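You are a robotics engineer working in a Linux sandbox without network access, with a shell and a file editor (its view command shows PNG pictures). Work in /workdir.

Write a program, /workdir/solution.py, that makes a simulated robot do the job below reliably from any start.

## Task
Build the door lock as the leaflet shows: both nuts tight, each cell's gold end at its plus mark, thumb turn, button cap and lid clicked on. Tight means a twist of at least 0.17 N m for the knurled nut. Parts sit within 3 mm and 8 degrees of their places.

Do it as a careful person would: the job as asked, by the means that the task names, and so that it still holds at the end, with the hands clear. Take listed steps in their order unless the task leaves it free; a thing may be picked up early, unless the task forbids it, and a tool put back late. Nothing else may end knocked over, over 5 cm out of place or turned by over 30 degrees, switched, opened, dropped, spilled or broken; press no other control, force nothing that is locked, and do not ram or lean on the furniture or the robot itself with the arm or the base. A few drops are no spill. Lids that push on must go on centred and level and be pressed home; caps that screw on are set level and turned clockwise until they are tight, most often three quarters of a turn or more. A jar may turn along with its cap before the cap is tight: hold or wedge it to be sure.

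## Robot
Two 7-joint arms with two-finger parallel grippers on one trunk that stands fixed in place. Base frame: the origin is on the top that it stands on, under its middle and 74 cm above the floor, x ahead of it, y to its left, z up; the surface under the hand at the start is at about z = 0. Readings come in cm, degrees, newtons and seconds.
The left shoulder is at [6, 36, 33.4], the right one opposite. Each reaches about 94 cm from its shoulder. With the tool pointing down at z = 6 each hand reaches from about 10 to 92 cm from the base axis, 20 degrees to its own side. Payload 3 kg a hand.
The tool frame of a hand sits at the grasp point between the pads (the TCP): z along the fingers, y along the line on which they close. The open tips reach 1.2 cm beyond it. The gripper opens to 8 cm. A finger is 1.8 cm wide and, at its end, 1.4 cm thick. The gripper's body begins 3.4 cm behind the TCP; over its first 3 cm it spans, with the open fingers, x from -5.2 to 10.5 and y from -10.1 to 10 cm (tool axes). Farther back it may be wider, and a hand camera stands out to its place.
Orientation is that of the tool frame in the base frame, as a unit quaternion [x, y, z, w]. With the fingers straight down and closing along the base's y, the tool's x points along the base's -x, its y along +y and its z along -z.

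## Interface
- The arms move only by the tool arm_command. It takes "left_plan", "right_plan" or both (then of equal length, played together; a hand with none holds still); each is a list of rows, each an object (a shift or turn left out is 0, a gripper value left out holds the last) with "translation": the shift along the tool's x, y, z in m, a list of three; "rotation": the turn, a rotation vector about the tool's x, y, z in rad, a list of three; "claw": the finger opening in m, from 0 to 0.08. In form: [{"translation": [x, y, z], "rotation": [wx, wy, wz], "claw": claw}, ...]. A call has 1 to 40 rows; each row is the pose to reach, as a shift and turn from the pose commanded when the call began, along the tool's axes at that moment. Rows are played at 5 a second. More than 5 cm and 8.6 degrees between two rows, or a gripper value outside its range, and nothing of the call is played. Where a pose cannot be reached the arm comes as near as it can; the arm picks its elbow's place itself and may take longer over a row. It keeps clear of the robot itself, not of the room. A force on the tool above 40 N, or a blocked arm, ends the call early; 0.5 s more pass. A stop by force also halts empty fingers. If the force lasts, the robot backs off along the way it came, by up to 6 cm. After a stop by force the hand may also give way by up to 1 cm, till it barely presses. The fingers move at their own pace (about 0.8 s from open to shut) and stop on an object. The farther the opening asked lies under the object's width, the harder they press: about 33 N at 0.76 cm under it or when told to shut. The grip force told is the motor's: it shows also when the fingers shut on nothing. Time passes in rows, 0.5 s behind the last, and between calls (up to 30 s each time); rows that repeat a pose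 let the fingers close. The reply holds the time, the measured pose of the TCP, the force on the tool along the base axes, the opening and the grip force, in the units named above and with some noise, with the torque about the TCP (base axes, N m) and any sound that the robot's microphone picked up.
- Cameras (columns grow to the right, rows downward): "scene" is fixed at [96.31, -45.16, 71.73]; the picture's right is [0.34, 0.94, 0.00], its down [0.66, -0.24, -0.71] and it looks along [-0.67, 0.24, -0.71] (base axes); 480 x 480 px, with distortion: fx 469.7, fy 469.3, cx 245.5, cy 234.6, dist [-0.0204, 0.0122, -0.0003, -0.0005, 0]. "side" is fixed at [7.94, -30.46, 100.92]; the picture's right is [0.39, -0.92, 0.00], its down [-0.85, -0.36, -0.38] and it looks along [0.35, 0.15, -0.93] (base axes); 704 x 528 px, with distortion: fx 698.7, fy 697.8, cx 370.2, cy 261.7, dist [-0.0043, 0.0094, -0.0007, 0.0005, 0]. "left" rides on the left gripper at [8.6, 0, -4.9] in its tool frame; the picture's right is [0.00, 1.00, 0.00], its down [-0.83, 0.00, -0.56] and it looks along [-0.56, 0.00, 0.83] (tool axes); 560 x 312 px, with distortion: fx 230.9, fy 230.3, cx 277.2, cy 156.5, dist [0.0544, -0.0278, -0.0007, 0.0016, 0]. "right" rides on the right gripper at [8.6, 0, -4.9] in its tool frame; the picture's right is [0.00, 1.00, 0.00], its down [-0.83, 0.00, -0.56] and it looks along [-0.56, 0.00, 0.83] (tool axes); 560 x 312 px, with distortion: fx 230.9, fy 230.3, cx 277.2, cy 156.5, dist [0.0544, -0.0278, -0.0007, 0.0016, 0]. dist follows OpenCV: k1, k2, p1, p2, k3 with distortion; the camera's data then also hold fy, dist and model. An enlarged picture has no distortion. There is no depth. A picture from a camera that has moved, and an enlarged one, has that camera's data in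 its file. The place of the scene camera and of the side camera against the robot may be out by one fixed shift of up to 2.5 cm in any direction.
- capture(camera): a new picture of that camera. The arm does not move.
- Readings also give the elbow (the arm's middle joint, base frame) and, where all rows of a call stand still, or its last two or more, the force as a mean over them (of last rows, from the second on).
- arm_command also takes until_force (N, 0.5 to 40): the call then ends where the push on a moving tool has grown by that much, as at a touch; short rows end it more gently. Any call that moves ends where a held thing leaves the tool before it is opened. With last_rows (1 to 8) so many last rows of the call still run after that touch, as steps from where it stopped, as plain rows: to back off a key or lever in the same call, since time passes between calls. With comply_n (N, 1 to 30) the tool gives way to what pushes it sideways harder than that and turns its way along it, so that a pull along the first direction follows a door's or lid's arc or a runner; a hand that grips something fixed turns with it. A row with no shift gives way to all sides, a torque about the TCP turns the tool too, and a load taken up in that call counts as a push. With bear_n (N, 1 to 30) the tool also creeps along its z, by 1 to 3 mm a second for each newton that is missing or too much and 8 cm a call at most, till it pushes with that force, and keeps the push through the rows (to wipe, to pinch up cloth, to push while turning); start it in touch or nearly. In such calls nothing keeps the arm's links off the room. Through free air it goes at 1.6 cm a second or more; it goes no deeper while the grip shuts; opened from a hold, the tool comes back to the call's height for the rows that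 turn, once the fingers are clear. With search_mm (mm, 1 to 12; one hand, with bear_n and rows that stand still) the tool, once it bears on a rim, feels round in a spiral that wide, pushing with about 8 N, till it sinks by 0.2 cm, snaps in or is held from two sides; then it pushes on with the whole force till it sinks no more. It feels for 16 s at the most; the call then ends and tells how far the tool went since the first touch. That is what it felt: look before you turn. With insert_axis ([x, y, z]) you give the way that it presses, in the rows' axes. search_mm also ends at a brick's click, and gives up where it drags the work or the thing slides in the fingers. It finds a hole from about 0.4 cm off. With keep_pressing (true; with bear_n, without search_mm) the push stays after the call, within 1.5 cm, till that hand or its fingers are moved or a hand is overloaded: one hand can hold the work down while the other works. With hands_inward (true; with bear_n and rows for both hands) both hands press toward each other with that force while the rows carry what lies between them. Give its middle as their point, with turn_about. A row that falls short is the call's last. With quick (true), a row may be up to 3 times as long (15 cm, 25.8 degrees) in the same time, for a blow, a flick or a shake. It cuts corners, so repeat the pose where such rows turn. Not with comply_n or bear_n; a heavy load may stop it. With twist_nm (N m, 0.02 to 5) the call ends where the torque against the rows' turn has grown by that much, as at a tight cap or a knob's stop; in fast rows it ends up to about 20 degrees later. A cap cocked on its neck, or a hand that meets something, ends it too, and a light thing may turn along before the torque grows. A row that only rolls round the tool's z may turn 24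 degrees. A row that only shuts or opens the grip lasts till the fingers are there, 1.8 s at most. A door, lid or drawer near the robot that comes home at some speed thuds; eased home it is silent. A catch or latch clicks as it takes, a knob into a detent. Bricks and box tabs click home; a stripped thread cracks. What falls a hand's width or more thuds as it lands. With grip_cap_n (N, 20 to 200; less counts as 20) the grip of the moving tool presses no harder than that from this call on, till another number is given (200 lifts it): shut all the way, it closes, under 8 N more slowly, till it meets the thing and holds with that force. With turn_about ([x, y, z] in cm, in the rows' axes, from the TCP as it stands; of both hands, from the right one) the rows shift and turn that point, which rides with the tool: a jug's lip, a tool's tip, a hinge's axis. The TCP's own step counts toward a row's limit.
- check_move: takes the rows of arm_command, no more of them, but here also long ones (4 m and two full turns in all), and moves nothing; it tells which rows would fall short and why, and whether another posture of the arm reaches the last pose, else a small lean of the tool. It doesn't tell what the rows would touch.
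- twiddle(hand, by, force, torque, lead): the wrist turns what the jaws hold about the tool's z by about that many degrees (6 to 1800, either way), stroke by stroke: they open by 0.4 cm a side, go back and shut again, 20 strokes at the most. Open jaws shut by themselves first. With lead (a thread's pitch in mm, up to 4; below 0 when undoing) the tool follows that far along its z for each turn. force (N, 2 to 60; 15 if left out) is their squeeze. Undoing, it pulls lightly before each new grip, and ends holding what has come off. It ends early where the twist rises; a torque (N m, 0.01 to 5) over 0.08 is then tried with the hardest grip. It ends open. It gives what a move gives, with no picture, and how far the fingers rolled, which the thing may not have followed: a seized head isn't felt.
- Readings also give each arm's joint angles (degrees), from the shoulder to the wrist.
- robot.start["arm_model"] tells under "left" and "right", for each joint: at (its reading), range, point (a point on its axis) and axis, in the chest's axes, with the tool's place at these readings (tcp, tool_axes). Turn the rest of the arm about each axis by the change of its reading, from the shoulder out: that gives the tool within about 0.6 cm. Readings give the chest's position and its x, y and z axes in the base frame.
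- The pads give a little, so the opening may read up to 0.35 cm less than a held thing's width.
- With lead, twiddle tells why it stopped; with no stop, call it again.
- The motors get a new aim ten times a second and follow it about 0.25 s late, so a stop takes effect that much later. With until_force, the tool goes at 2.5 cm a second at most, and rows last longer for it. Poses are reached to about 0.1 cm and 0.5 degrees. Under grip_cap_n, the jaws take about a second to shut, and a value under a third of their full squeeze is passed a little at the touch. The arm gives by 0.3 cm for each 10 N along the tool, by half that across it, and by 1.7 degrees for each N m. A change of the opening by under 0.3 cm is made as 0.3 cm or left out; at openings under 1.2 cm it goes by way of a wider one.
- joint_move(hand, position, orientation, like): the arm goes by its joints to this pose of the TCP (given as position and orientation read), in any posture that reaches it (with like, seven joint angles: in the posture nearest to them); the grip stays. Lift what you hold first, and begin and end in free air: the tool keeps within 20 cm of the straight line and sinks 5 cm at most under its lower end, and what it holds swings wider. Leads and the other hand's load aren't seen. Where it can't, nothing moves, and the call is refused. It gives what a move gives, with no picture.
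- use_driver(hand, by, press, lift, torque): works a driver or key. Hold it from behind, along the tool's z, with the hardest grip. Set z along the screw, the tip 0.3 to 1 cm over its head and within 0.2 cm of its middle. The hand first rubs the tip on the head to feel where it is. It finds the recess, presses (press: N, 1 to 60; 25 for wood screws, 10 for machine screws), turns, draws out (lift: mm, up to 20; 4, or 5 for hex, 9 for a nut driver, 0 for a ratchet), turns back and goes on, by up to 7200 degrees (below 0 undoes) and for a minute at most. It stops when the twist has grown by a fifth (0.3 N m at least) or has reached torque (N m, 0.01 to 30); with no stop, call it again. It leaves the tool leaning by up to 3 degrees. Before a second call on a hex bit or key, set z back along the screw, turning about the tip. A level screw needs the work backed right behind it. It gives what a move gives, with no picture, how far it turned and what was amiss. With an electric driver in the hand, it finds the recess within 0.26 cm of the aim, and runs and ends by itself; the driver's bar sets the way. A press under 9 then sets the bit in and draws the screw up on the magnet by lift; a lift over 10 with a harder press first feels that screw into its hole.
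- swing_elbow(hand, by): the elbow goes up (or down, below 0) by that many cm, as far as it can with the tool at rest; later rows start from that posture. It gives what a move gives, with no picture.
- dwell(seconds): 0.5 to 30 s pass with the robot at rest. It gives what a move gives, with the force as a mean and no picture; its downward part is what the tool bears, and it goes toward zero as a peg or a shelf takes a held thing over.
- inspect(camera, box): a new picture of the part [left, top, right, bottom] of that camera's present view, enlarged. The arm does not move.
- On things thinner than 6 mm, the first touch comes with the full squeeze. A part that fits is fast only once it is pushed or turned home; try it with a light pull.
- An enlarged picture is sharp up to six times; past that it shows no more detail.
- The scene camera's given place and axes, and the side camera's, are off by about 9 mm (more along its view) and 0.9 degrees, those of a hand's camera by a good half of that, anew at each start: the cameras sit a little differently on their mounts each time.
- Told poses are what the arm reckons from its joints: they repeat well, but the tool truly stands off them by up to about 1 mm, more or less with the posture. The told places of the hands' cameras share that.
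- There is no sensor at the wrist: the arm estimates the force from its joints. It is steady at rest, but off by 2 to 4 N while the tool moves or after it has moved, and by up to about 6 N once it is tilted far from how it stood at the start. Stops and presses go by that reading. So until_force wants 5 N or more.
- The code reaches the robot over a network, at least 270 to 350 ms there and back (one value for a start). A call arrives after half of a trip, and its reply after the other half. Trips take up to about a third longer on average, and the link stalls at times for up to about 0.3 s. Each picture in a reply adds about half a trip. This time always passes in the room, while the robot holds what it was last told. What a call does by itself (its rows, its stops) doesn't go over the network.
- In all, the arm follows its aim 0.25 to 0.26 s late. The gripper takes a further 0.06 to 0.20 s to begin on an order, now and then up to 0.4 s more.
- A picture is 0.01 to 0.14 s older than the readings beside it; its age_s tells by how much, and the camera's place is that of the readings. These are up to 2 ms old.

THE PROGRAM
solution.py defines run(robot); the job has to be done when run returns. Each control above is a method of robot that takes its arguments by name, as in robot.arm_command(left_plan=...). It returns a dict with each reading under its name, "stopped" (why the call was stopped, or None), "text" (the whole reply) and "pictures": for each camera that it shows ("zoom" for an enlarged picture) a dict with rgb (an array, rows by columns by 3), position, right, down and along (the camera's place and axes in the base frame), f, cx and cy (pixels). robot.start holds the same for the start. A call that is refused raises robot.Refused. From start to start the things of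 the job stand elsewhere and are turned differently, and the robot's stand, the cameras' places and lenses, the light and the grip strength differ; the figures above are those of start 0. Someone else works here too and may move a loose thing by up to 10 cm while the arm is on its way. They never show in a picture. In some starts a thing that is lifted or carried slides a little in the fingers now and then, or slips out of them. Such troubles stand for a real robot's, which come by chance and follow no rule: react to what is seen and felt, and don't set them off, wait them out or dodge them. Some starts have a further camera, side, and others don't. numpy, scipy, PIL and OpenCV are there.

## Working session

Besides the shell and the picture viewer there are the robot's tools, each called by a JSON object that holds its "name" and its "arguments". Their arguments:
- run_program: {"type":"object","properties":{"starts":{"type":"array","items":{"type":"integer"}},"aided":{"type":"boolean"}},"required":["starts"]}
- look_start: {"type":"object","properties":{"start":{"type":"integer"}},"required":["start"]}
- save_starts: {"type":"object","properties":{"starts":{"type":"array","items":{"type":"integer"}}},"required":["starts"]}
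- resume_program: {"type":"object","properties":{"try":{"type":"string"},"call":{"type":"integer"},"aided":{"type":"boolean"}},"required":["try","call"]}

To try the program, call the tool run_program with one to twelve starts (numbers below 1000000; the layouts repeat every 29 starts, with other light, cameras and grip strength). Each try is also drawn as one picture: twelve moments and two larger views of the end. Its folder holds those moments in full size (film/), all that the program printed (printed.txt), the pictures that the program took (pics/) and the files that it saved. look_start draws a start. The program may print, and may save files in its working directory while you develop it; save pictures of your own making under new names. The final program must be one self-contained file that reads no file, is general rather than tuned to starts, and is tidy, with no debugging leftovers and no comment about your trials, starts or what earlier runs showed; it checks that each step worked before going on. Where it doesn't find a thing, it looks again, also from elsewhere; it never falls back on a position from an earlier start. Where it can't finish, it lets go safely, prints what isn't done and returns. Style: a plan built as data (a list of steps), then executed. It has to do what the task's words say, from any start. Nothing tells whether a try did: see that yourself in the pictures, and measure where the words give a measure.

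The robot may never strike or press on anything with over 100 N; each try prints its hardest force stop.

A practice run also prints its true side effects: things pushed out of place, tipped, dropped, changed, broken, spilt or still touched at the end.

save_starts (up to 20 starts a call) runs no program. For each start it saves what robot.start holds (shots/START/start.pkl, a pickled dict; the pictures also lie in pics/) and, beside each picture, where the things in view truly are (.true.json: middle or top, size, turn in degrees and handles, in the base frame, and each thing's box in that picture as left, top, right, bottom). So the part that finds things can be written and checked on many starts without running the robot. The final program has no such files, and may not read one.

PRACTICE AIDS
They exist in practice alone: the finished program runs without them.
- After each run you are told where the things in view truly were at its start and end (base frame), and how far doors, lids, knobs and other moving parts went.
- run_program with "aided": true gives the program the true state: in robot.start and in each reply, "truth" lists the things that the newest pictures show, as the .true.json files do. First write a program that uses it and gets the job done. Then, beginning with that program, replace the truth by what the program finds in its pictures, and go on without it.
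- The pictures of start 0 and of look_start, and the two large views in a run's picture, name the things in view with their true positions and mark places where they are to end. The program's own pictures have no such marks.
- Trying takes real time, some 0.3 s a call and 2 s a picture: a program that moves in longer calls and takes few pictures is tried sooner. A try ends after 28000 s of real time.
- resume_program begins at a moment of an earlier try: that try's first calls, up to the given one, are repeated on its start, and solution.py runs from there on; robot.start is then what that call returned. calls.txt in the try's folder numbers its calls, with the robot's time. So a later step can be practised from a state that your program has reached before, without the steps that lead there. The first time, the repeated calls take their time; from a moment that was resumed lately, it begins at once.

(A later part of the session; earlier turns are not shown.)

View /workdir/view/a.png

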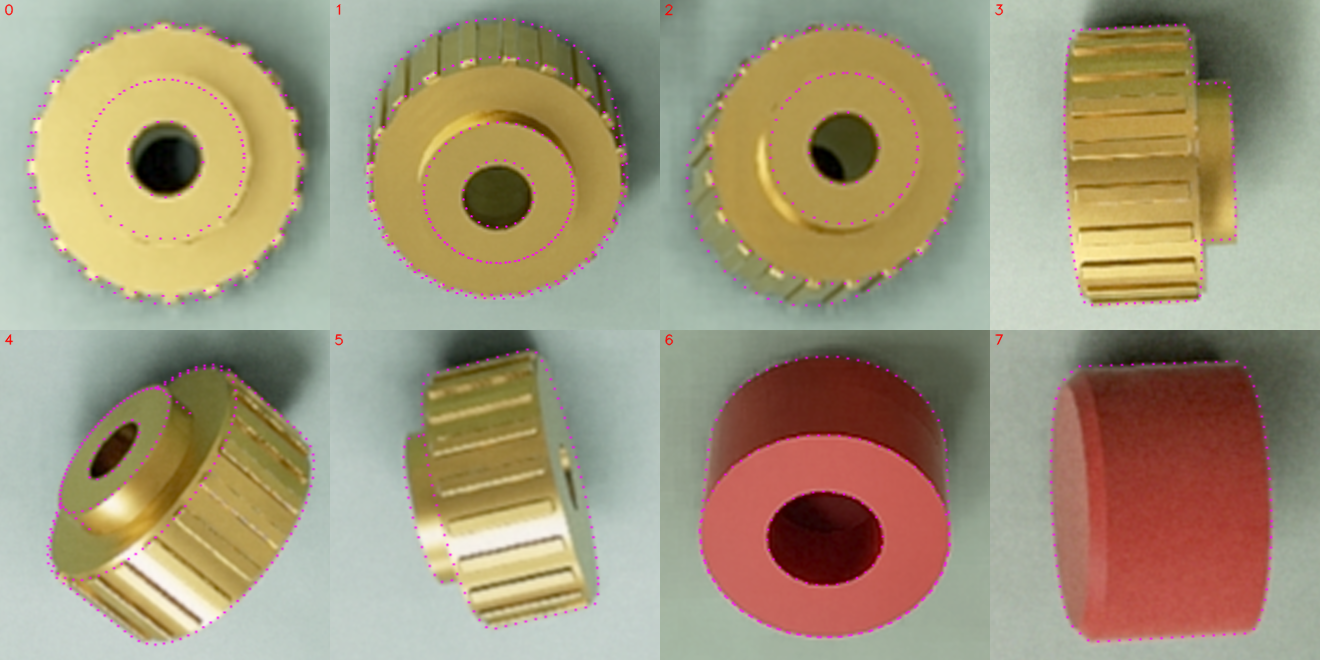

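```bash
cd /workdir && ls && wc -l src/*.py exp/*.py && cat src/a_geom.py src/b_arm.py
```

```text
bad0.pkl
bad1.pkl
bad2.pkl
build.py
colours.py
dev.py
ed.py
exp
fh0.pkl
fh1.pkl
fh2.pkl
fitparts.py
fitplate.py
fitplate2.py
fitplate3.py
grab.py
lay.py
lib.py
m9.pkl
mkset.py
mkset2.py
montage.py
o1.txt
o2.txt
ortho.py
pics
plate0.pkl
plate_cam.pkl
plate_tool.pkl
plates.pkl
probe_rows.pkl
runs
set_close.pkl
set_survey.pkl
shots
show.py
showplan.sh
solution.py
spots.pkl
src
src_v1
src_v2
src_v3
start0
t_a.py
t_align.py
t_align2.py
t_an.py
t_an2.py
t_an3.py
t_an4.py
t_an5.py
t_arm.py
t_arm2.py
t_b2.py
t_bad.py
t_base.py
t_bias.py
t_cal.py
t_cal2.py
t_col.py
t_cover.py
t_ex.py
t_fh.py
t_fing.py
t_fing2.py
t_fit.py
t_hist.py
t_id.py
t_leaf.py
t_mount.py
t_one.py
t_park.py
t_plan.py
t_plan2.py
t_plates.py
t_probe.py
t_probe2.py
t_probe3.py
t_rack.py
t_rec.py
t_ref.py
t_rel.py
t_scale.py
t_scale2.py
t_spot.py
t_spot2.py
t_spread.py
t_why.py
t_x.py
t_y.py
trace.txt
truth.py
view
xlib.py
   237 src/a_geom.py
   135 src/b_arm.py
   271 src/c_motion.py
   225 src/d_shapes.py
   299 src/e_vision.py
    70 src/f_bench.py
   209 src/g_carry.py
   202 src/h_look.py
    40 src/i_steps.py
   277 src/j_work.py
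    24 exp/common.py
    46 exp/dev.py
     8 exp/full.py
     2 exp/m.py
    29 exp/probe.py
    21 exp/t1.py
    25 exp/t2.py
    17 exp/t3.py
    23 exp/t4.py
     9 exp/t5.py
    45 exp/tumble.py
  2214 total
"""Builds the door lock of the leaflet with two arms and their hand cameras.

Lengths are in cm and angles in degrees unless a name says otherwise. A pose is a 4 x 4 matrix.
"""
import itertools
from contextlib import suppress
from dataclasses import dataclass, replace
from functools import cache, cached_property

import cv2
import numpy as np
from scipy import ndimage
from scipy.spatial import ConvexHull
from scipy.spatial.distance import cdist
from scipy.spatial.transform import Rotation


# ---------------------------------------------------------------- poses

def pose(xyz=(0, 0, 0), yaw=0.0):
    """A shift and a turn about z."""
    c, s = np.cos(np.radians(yaw)), np.sin(np.radians(yaw))
    return np.array([[c, -s, 0, xyz[0]], [s, c, 0, xyz[1]], [0, 0, 1, xyz[2]], [0, 0, 0, 1.0]])


def shift(x=0.0, y=0.0, z=0.0):
    return pose((x, y, z))


def twist(v):
    """The pose given by three shifts and a rotation vector."""
    T = pose(v[:3])
    T[:3, :3] = cv2.Rodrigues(np.radians(np.array(v[3:6], float)))[0]
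    return T


def turn(x=0.0, y=0.0, z=0.0):
    return twist([0, 0, 0, x, y, z])


def untwist(T):
    return np.r_[T[:3, 3], Rotation.from_matrix(T[:3, :3]).as_rotvec(degrees=True)]


def inv(T):
    out = np.eye(4)
    out[:3, :3] = T[:3, :3].T
    out[:3, 3] = -T[:3, :3].T @ T[:3, 3]
    return out


def apply(T, points):
    return np.asarray(points, float) @ T[:3, :3].T + T[:3, 3]


def yaw_of(T):
    return np.degrees(np.arctan2(T[1, 0], T[0, 0]))


def tilt_of(T):
    return np.degrees(np.arccos(np.clip(T[2, 2], -1, 1)))


def most_upright(T):
    """The pose turned about its own y till its z points as far up as it can."""
    return T @ turn(y=np.degrees(np.arctan2(T[2, 0], T[2, 2])))


def wrap(angle, period=360.0):
    return (angle + period / 2) % period - period / 2


def norm(v, axis=-1):
    return np.sqrt(np.sum(np.square(v), axis=axis))


# ---------------------------------------------------------------- shapes

class Solid:
    """A convex piece of one colour. A flat one is a mark on a face that looks along `facing`.

    The outline of a piece that is not `sharp` does not show as a clean edge.
    """

    def __init__(self, points, colour, facing=None, sharp=True):
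        self.points = np.array(points, float)
        self.colour, self.sharp = colour, sharp
        self.facing = None if facing is None else np.array(facing, float)
        self._planes = None

    @property
    def planes(self):
        if self._planes is None:
            self._planes = np.unique(ConvexHull(self.points).equations.round(5), axis=0)
        return self._planes

    def moved(self, T):
        facing = None if self.facing is None else T[:3, :3] @ self.facing
        out = Solid(apply(T, self.points), self.colour, facing, self.sharp)
        if facing is None:
            out._planes = self.planes @ inv(T)
        return out

    def skin(self, spacing):
        """Points on the surface, about `spacing` apart."""
        found = []
        for a, b, c in self.points[ConvexHull(self.points).simplices]:
            n = int(max(norm(b - a), norm(c - a)) / spacing * 1.5) + 1
            u, v = np.nonzero(np.add.outer(np.arange(n + 1), np.arange(n + 1)) <= n)
            found.append(a + np.outer(u / n, b - a) + np.outer(v / n, c - a))
        found = np.vstack(found)
        found = found[np.argsort(-norm(found - self.points.mean(0)))]
        return found[np.unique(np.round(found / spacing), axis=0, return_index=True)[1]]


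def circle(x, y, z, r, n=28):
    a = np.arange(n) * 2 * np.pi / n
    r = r * (1 + (np.pi / n) ** 2 / 3)
    return np.c_[x + r * np.cos(a), y + r * np.sin(a), np.full(n, z, float)]


def block(x, y, z, colour, bevel=0.0):
    """A box between the limits x, y and z, with its edges rounded by `bevel`."""
    inner = np.array(list(itertools.product(*[(lo + bevel, hi - bevel) for lo, hi in (x, y, z)])))
    if not bevel:
        return Solid(inner, colour)
    out = np.sign(inner - inner.mean(0))
    ways = np.array([w for w in itertools.product((0, 1), repeat=3) if any(w)], float)
    ways /= norm(ways)[:, None]
    return Solid((inner[:, None] + bevel * out[:, None] * ways).reshape(-1, 3), colour)


def rod(x, y, z, r, colour, bevel=0.0):
    """An upright cylinder between the heights z, with its top edge cut by `bevel`."""
    rings = [circle(x, y, z[0], r), circle(x, y, z[1] - bevel, r)]
    return Solid(np.vstack(rings + ([circle(x, y, z[1], r - bevel)] if bevel else [])), colour)


def disc(x, y, z, r, colour):
    return Solid(circle(x, y, z, r), colour, (0, 0, 1))


def patch(x, y, z, colour, sharp=True):
    return Solid([(u, v, z) for u in x for v in y], colour, (0, 0, 1), sharp)


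def placed(solids, T):
    return [s.moved(T) for s in solids]


def blocked(eye, points, solids):
    """Which of the points are hidden from the eye by any of the solids."""
    rays = points - eye
    lengths = norm(rays)
    hidden = np.zeros(len(points), bool)
    for s in solids:
        if s.facing is not None:
            continue
        middle = s.points.mean(0) - eye
        reach = np.max(norm(s.points - eye - middle))
        near = np.flatnonzero((middle @ middle - (rays @ middle / lengths) ** 2 < reach ** 2) & ~hidden)
        if len(near):
            rate = rays[near] @ s.planes[:, :3].T
            gap = -(s.planes[:, :3] @ eye + s.planes[:, 3] + 0.008)
            t = gap / np.where(np.abs(rate) < 1e-9, 1e-9, rate)
            enter = np.where(rate < -1e-9, t, 0).max(1)
            hidden[near] = enter < np.where(rate < -1e-9, 1, t).min(1).clip(None, 1)
    return hidden


# ---------------------------------------------------------------- pictures

class Picture:
    """A picture with the model of its camera. `at` is the camera's pose: x right, y down, z ahead.

    A hand's picture also knows the pose of the tool.
    """

    def __init__(self, data):
        self.rgb = data['rgb']
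        self.height, self.width = self.rgb.shape[:2]
        self.focal = np.array([data['f'], data.get('fy', data['f'])], float)
        self.centre = np.array([data['cx'], data['cy']], float)
        self.dist = np.array(data.get('dist', np.zeros(5)), float)
        self.told = pose(data['position'])
        axes = np.column_stack([data['right'], data['down'], data['along']])
        self.told[:3, :3] = Rotation.from_matrix(axes).as_matrix()
        self.at, self.tool = self.told, None
        self.shades = {}
        self.known = np.zeros((self.height, self.width), np.float32)

    @cached_property
    def light(self):
        """The picture in linear light, in which blur leaves an edge in its place."""
        return cv2.GaussianBlur((self.rgb.astype(np.float32) / 255) ** 2.2, (0, 0), 0.7)

    def pixels(self, local):
        """Where points in the camera's own frame show."""
        xy = local[..., :2] / np.maximum(local[..., 2:], 1e-2)
        if self.dist.any():
            k1, k2, p1, p2, _ = self.dist
            x, y = xy[..., 0].clip(-3, 3), xy[..., 1].clip(-3, 3)
            r2 = np.minimum(x * x + y * y, 2.3)
            gain = 1 + k1 * r2 + k2 * r2 * r2
            xy = np.stack([x * gain + 2 * p1 * x * y + p2 * (r2 + 2 * x * x),
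                           y * gain + 2 * p2 * x * y + p1 * (r2 + 2 * y * y)], -1)
        return xy * self.focal + self.centre - 0.5

    def project(self, points):
        return self.pixels(apply(inv(self.at), points))

    def inside(self, uv, border=0):
        return np.all((uv >= border) & (uv <= [self.width - 1 - border, self.height - 1 - border]), axis=-1)

    def account_for(self, solids):
        """Marks the pixels that these solids cover as `known`."""
        for solid in solids:
            local = apply(inv(self.at), solid.points)
            if local[:, 2].min() > 1:
                cv2.fillConvexPoly(self.known, cv2.convexHull(np.rint(self.pixels(local)).astype(np.int32)), 1)

    def on_level(self, uv, z):
        """The points at height z that show at these pixels."""
        K = np.array([[self.focal[0], 0, self.centre[0] - 0.5], [0, self.focal[1], self.centre[1] - 0.5], [0, 0, 1]])
        xy = cv2.undistortPoints(np.array(uv, float).reshape(-1, 1, 2), K, self.dist)[:, 0]
        rays = np.c_[xy, np.ones(len(xy))] @ self.at[:3, :3].T
        return self.at[:3, 3] + rays * ((z - self.at[2, 3]) / np.minimum(rays[:, 2], -1e-3))[:, None]


def tone(light):
    """Brightness with the dark tones spread, for judging contrast."""
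    return np.sqrt(255 * light ** (1 / 2.2) + 12)


def sample(image, uv):
    return cv2.remap(image, uv[..., 0].astype(np.float32), uv[..., 1].astype(np.float32), cv2.INTER_LINEAR,
                     borderMode=cv2.BORDER_REPLICATE)


# ---------------------------------------------------------------- the arms
# Joint angles are kept in the right arm's sense; the left arm reads its roll joints the other way.

HANDS = ('left', 'right')
OTHER = {'left': 'right', 'right': 'left'}
SHOULDER = {'left': np.array([6.0, 36.0, 33.4]), 'right': np.array([6.0, -36.0, 33.4])}
SENSE = {'left': np.array([-1, 1, -1, 1, -1, 1, -1.0]), 'right': np.ones(7)}
MIRROR = {'left': np.array([1, -1, 1.0]), 'right': np.ones(3)}
JOINT_RANGE = np.array([[-164, 164], [-99, 99], [-164, 164], [6, 174], [-164, 164], [-33, 179], [-209, 119.0]])
LIMITS = {h: np.sort(JOINT_RANGE * SENSE[h][:, None], axis=1) for h in HANDS}
LINKS = np.array([[0, 0, 0], [0, 0, 0], [0, 0, 31.6], [8.25, 0, 0], [-8.25, 0, 38.4], [0, 0, 0], [-8.8, 0, 0]])
AXES = (2, 1, 2, 1, 2, 1, 2)
TOOL_LENGTH = 20.7
POINTING_DOWN = turn(y=180)
MOUNT = shift(8.6, 0, -4.9) @ turn(y=-34.2) @ turn(z=90)
TIP = 1.2
EMPTY_HAND = 4.0
CLEAR_HEIGHT = 14.0

# Spheres (x, y, z, radius) that cover each link in its own frame; the last list is in the tool frame.
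LINK_SPHERES = [
    [(0, -7.3, 0, 5.8), (0, -3, 0, 5.8), (0, -4, -7, 5.6), (0, -1, -12.5, 5.6), (0, 0, -17, 5.8)],
    [(0, 7.3, 0, 5.8), (0, 3, 0, 5.8), (0, 4, 7, 5.6), (0, 1, 12.5, 5.6), (0, 0, 17, 5.8)],
    [(0, 0, -10, 5.8), (3, 2, -4.5, 5.8), (8.25, 6, 0, 5.5), (8.25, 2, 0, 5.7)],
    [(0, -2, 0, 5.7), (0, -6, 0, 5.5), (-5.2, -2, 4.5, 5.8), (-8.25, 0, 10, 5.8)],
    [(0, 0, -23, 5.8), (0, 3, -18.5, 5.3), (0, 6.5, -14, 3.8), (0, 8.3, -10, 3.5), (0, 9.3, -6, 3.7),
     (0, 8.3, 0, 5), (0, 4.5, 0, 5.2)],
    [(0, -0.8, 0, 5.2), (-4.5, 0, -0.5, 5.2), (-8.8, 0, -4, 5), (-8.8, 0, 1, 5)],
    [(0, 0, -13, 4.8), (0, -6, -12.3, 3), (0, 0, -7, 3.5), (0, 4, -6.7, 3.3), (0, -4, -6.7, 3.3),
     (0, 7.7, -6.3, 3), (0, -7.7, -6.3, 3), (0, 7.7, -9.5, 3), (0, -7.7, -9.5, 3),
     (-4, 0, -6, 2.5), (-4, 0, -9, 2.5), (5.3, 0, -8, 1.5), (8.8, 0, -5.9, 2.5)],
]
SPHERE_LINK = np.concatenate([[k] * len(s) for k, s in enumerate(LINK_SPHERES)])
SPHERES = np.vstack(LINK_SPHERES)
SPHERES[SPHERE_LINK == 6, 2] += TOOL_LENGTH
FOOT_SPHERES = np.array([(0, 0, 10, 5.9), (0.3, 0, 3, 7.2), (-6, 0, 5, 7.5), (-3, 5, -1, 5), (-3, -5, -1, 5),
                         (-10.5, 4.5, 0, 5.8), (-10.5, -4.5, 0, 5.8)])
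OWN_MARGIN = 3.6
MAST_SPHERES = np.array([(0, 0, 2.5, 5.6), (3, 0, 9.5, 4.4), (-2, 0, 9.5, 4.4), (-7, 0, 9.5, 4.4)]
                        + [(0.23 * (12 - z), 0, z, 2.8) for z in np.arange(14, 76, 3.5)] + [(-17, 0, 85, 13)])
STAND_SPHERES = np.vstack([MAST_SPHERES] + [FOOT_SPHERES + [*SHOULDER[h][:2], 0, 0] for h in HANDS])


def rotations(axis, angles):
    """Rotation matrices about y (axis 1) or z (axis 2)."""
    c, s = np.cos(np.radians(angles)), np.sin(np.radians(angles))
    R = np.zeros(np.shape(angles) + (3, 3))
    i, j = (2, 0) if axis == 1 else (0, 1)
    R[..., axis, axis], R[..., i, i], R[..., j, j], R[..., j, i], R[..., i, j] = 1, c, c, s, -s
    return R


def link_frames(hand, q):
    """Axes (n, 7, 3, 3) and origins (n, 7, 3) of the links for postures q (n, 7)."""
    R, p = np.eye(3), np.tile(SHOULDER[hand], (len(q), 1))
    axes, origins = [], []
    for k in range(7):
        p = p + R @ LINKS[k]
        R = R @ rotations(AXES[k], q[:, k])
        axes.append(R)
        origins.append(p)
    return np.stack(axes, 1), np.stack(origins, 1)


def tool_pose(hand, q):
    R, p = link_frames(hand, np.array([q]))
    T = pose(p[0, 6] + TOOL_LENGTH * R[0, 6, :, 2])
    T[:3, :3] = R[0, 6]
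    return T


def tool_points(hand, q):
    R, p = link_frames(hand, q)
    return p[:, 6] + TOOL_LENGTH * R[:, 6, :, 2]


def tool_at(xyz, yaw=0.0, lean=0.0):
    """The tool pointing down, camera behind it as seen along `yaw`, tips leant toward the camera's side."""
    return pose(xyz, yaw) @ POINTING_DOWN @ turn(y=lean)


def postures(hand, T, step=4.0):
    """All postures that give this tool pose, for rolls of the last joint `step` apart."""
    q7 = np.tile(np.arange(*LIMITS[hand][6], step), 2)
    branch = np.repeat([1, -1], len(q7) // 2)
    R6 = T[:3, :3] @ rotations(2, -q7)
    back = SHOULDER[hand] - (apply(T, [0, 0, -TOOL_LENGTH]) - R6 @ LINKS[6])
    upper, fore = LINKS[2] + LINKS[3], LINKS[4]
    with np.errstate(invalid='ignore'):
        bend = np.arccos((norm(back) ** 2 - upper @ upper - fore @ fore) / (2 * norm(upper) * norm(fore)))
        q4 = np.degrees(bend + np.arctan2(upper[0], upper[2]) - np.arctan2(fore[0], fore[2]))
        v4 = -(rotations(1, -q4) @ upper + fore)
        v6 = np.einsum('nji,nj->ni', R6, back)
        q6 = np.degrees(branch * np.arccos(v4[:, 2] / np.hypot(v6[:, 0], v6[:, 2])) - np.arctan2(v6[:, 0], v6[:, 2]))
    v5 = np.einsum('nij,nj->ni', rotations(1, q6), v6)
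    q5 = np.degrees(np.arctan2(0, v4[:, 0]) - np.arctan2(v5[:, 1], v5[:, 0]))
    R3 = R6 @ rotations(1, -q6) @ rotations(2, -q5) @ rotations(1, -q4)
    q1 = np.degrees(np.arctan2(R3[:, 1, 2], R3[:, 0, 2]))
    q2 = np.degrees(np.arccos(R3[:, 2, 2].clip(-1, 1)))
    q3 = np.degrees(np.arctan2(R3[:, 2, 1], -R3[:, 2, 0]))
    q = np.vstack([np.c_[wrap(np.c_[q1 + flip, sign * q2, q3 + flip, q4, q5, q6]), q7]
                   for sign, flip in ((1, 0), (-1, 180))])
    return q[limit_room(hand, q) > 0]


def limit_room(hand, q):
    return np.minimum(q - LIMITS[hand][:, 0], LIMITS[hand][:, 1] - q).min(-1)


def follow(hand, q, T, steps=4):
    """The postures through which the least joint motion takes the tool straight to T."""
    start = tool_pose(hand, q)
    path = [np.array(q, float)]
    for k in range(1, steps + 1):
        goal, q = between(start, T, k / steps), path[-1].copy()
        for _ in range(3):
            R, p = (a[0] for a in link_frames(hand, q[None]))
            tcp = p[6] + TOOL_LENGTH * R[6, :, 2]
            axes = R[np.arange(7), :, AXES]
            J = np.c_[np.cross(axes, tcp - p), 30 * axes].T
            miss = np.r_[goal[:3, 3] - tcp, 30 * cv2.Rodrigues(goal[:3, :3] @ R[6].T)[0][:, 0]]
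            q += np.degrees(J.T @ np.linalg.solve(J @ J.T + 0.01 * np.eye(6), miss))
        path.append(q)


def between(A, B, share):
    return A @ twist(untwist(inv(A) @ B) * share)


def sphere_centres(hand, q):
    R, p = link_frames(hand, q)
    return np.einsum('nkij,kj->nki', R[:, SPHERE_LINK], SPHERES[:, :3] * MIRROR[hand]) + p[:, SPHERE_LINK]
```

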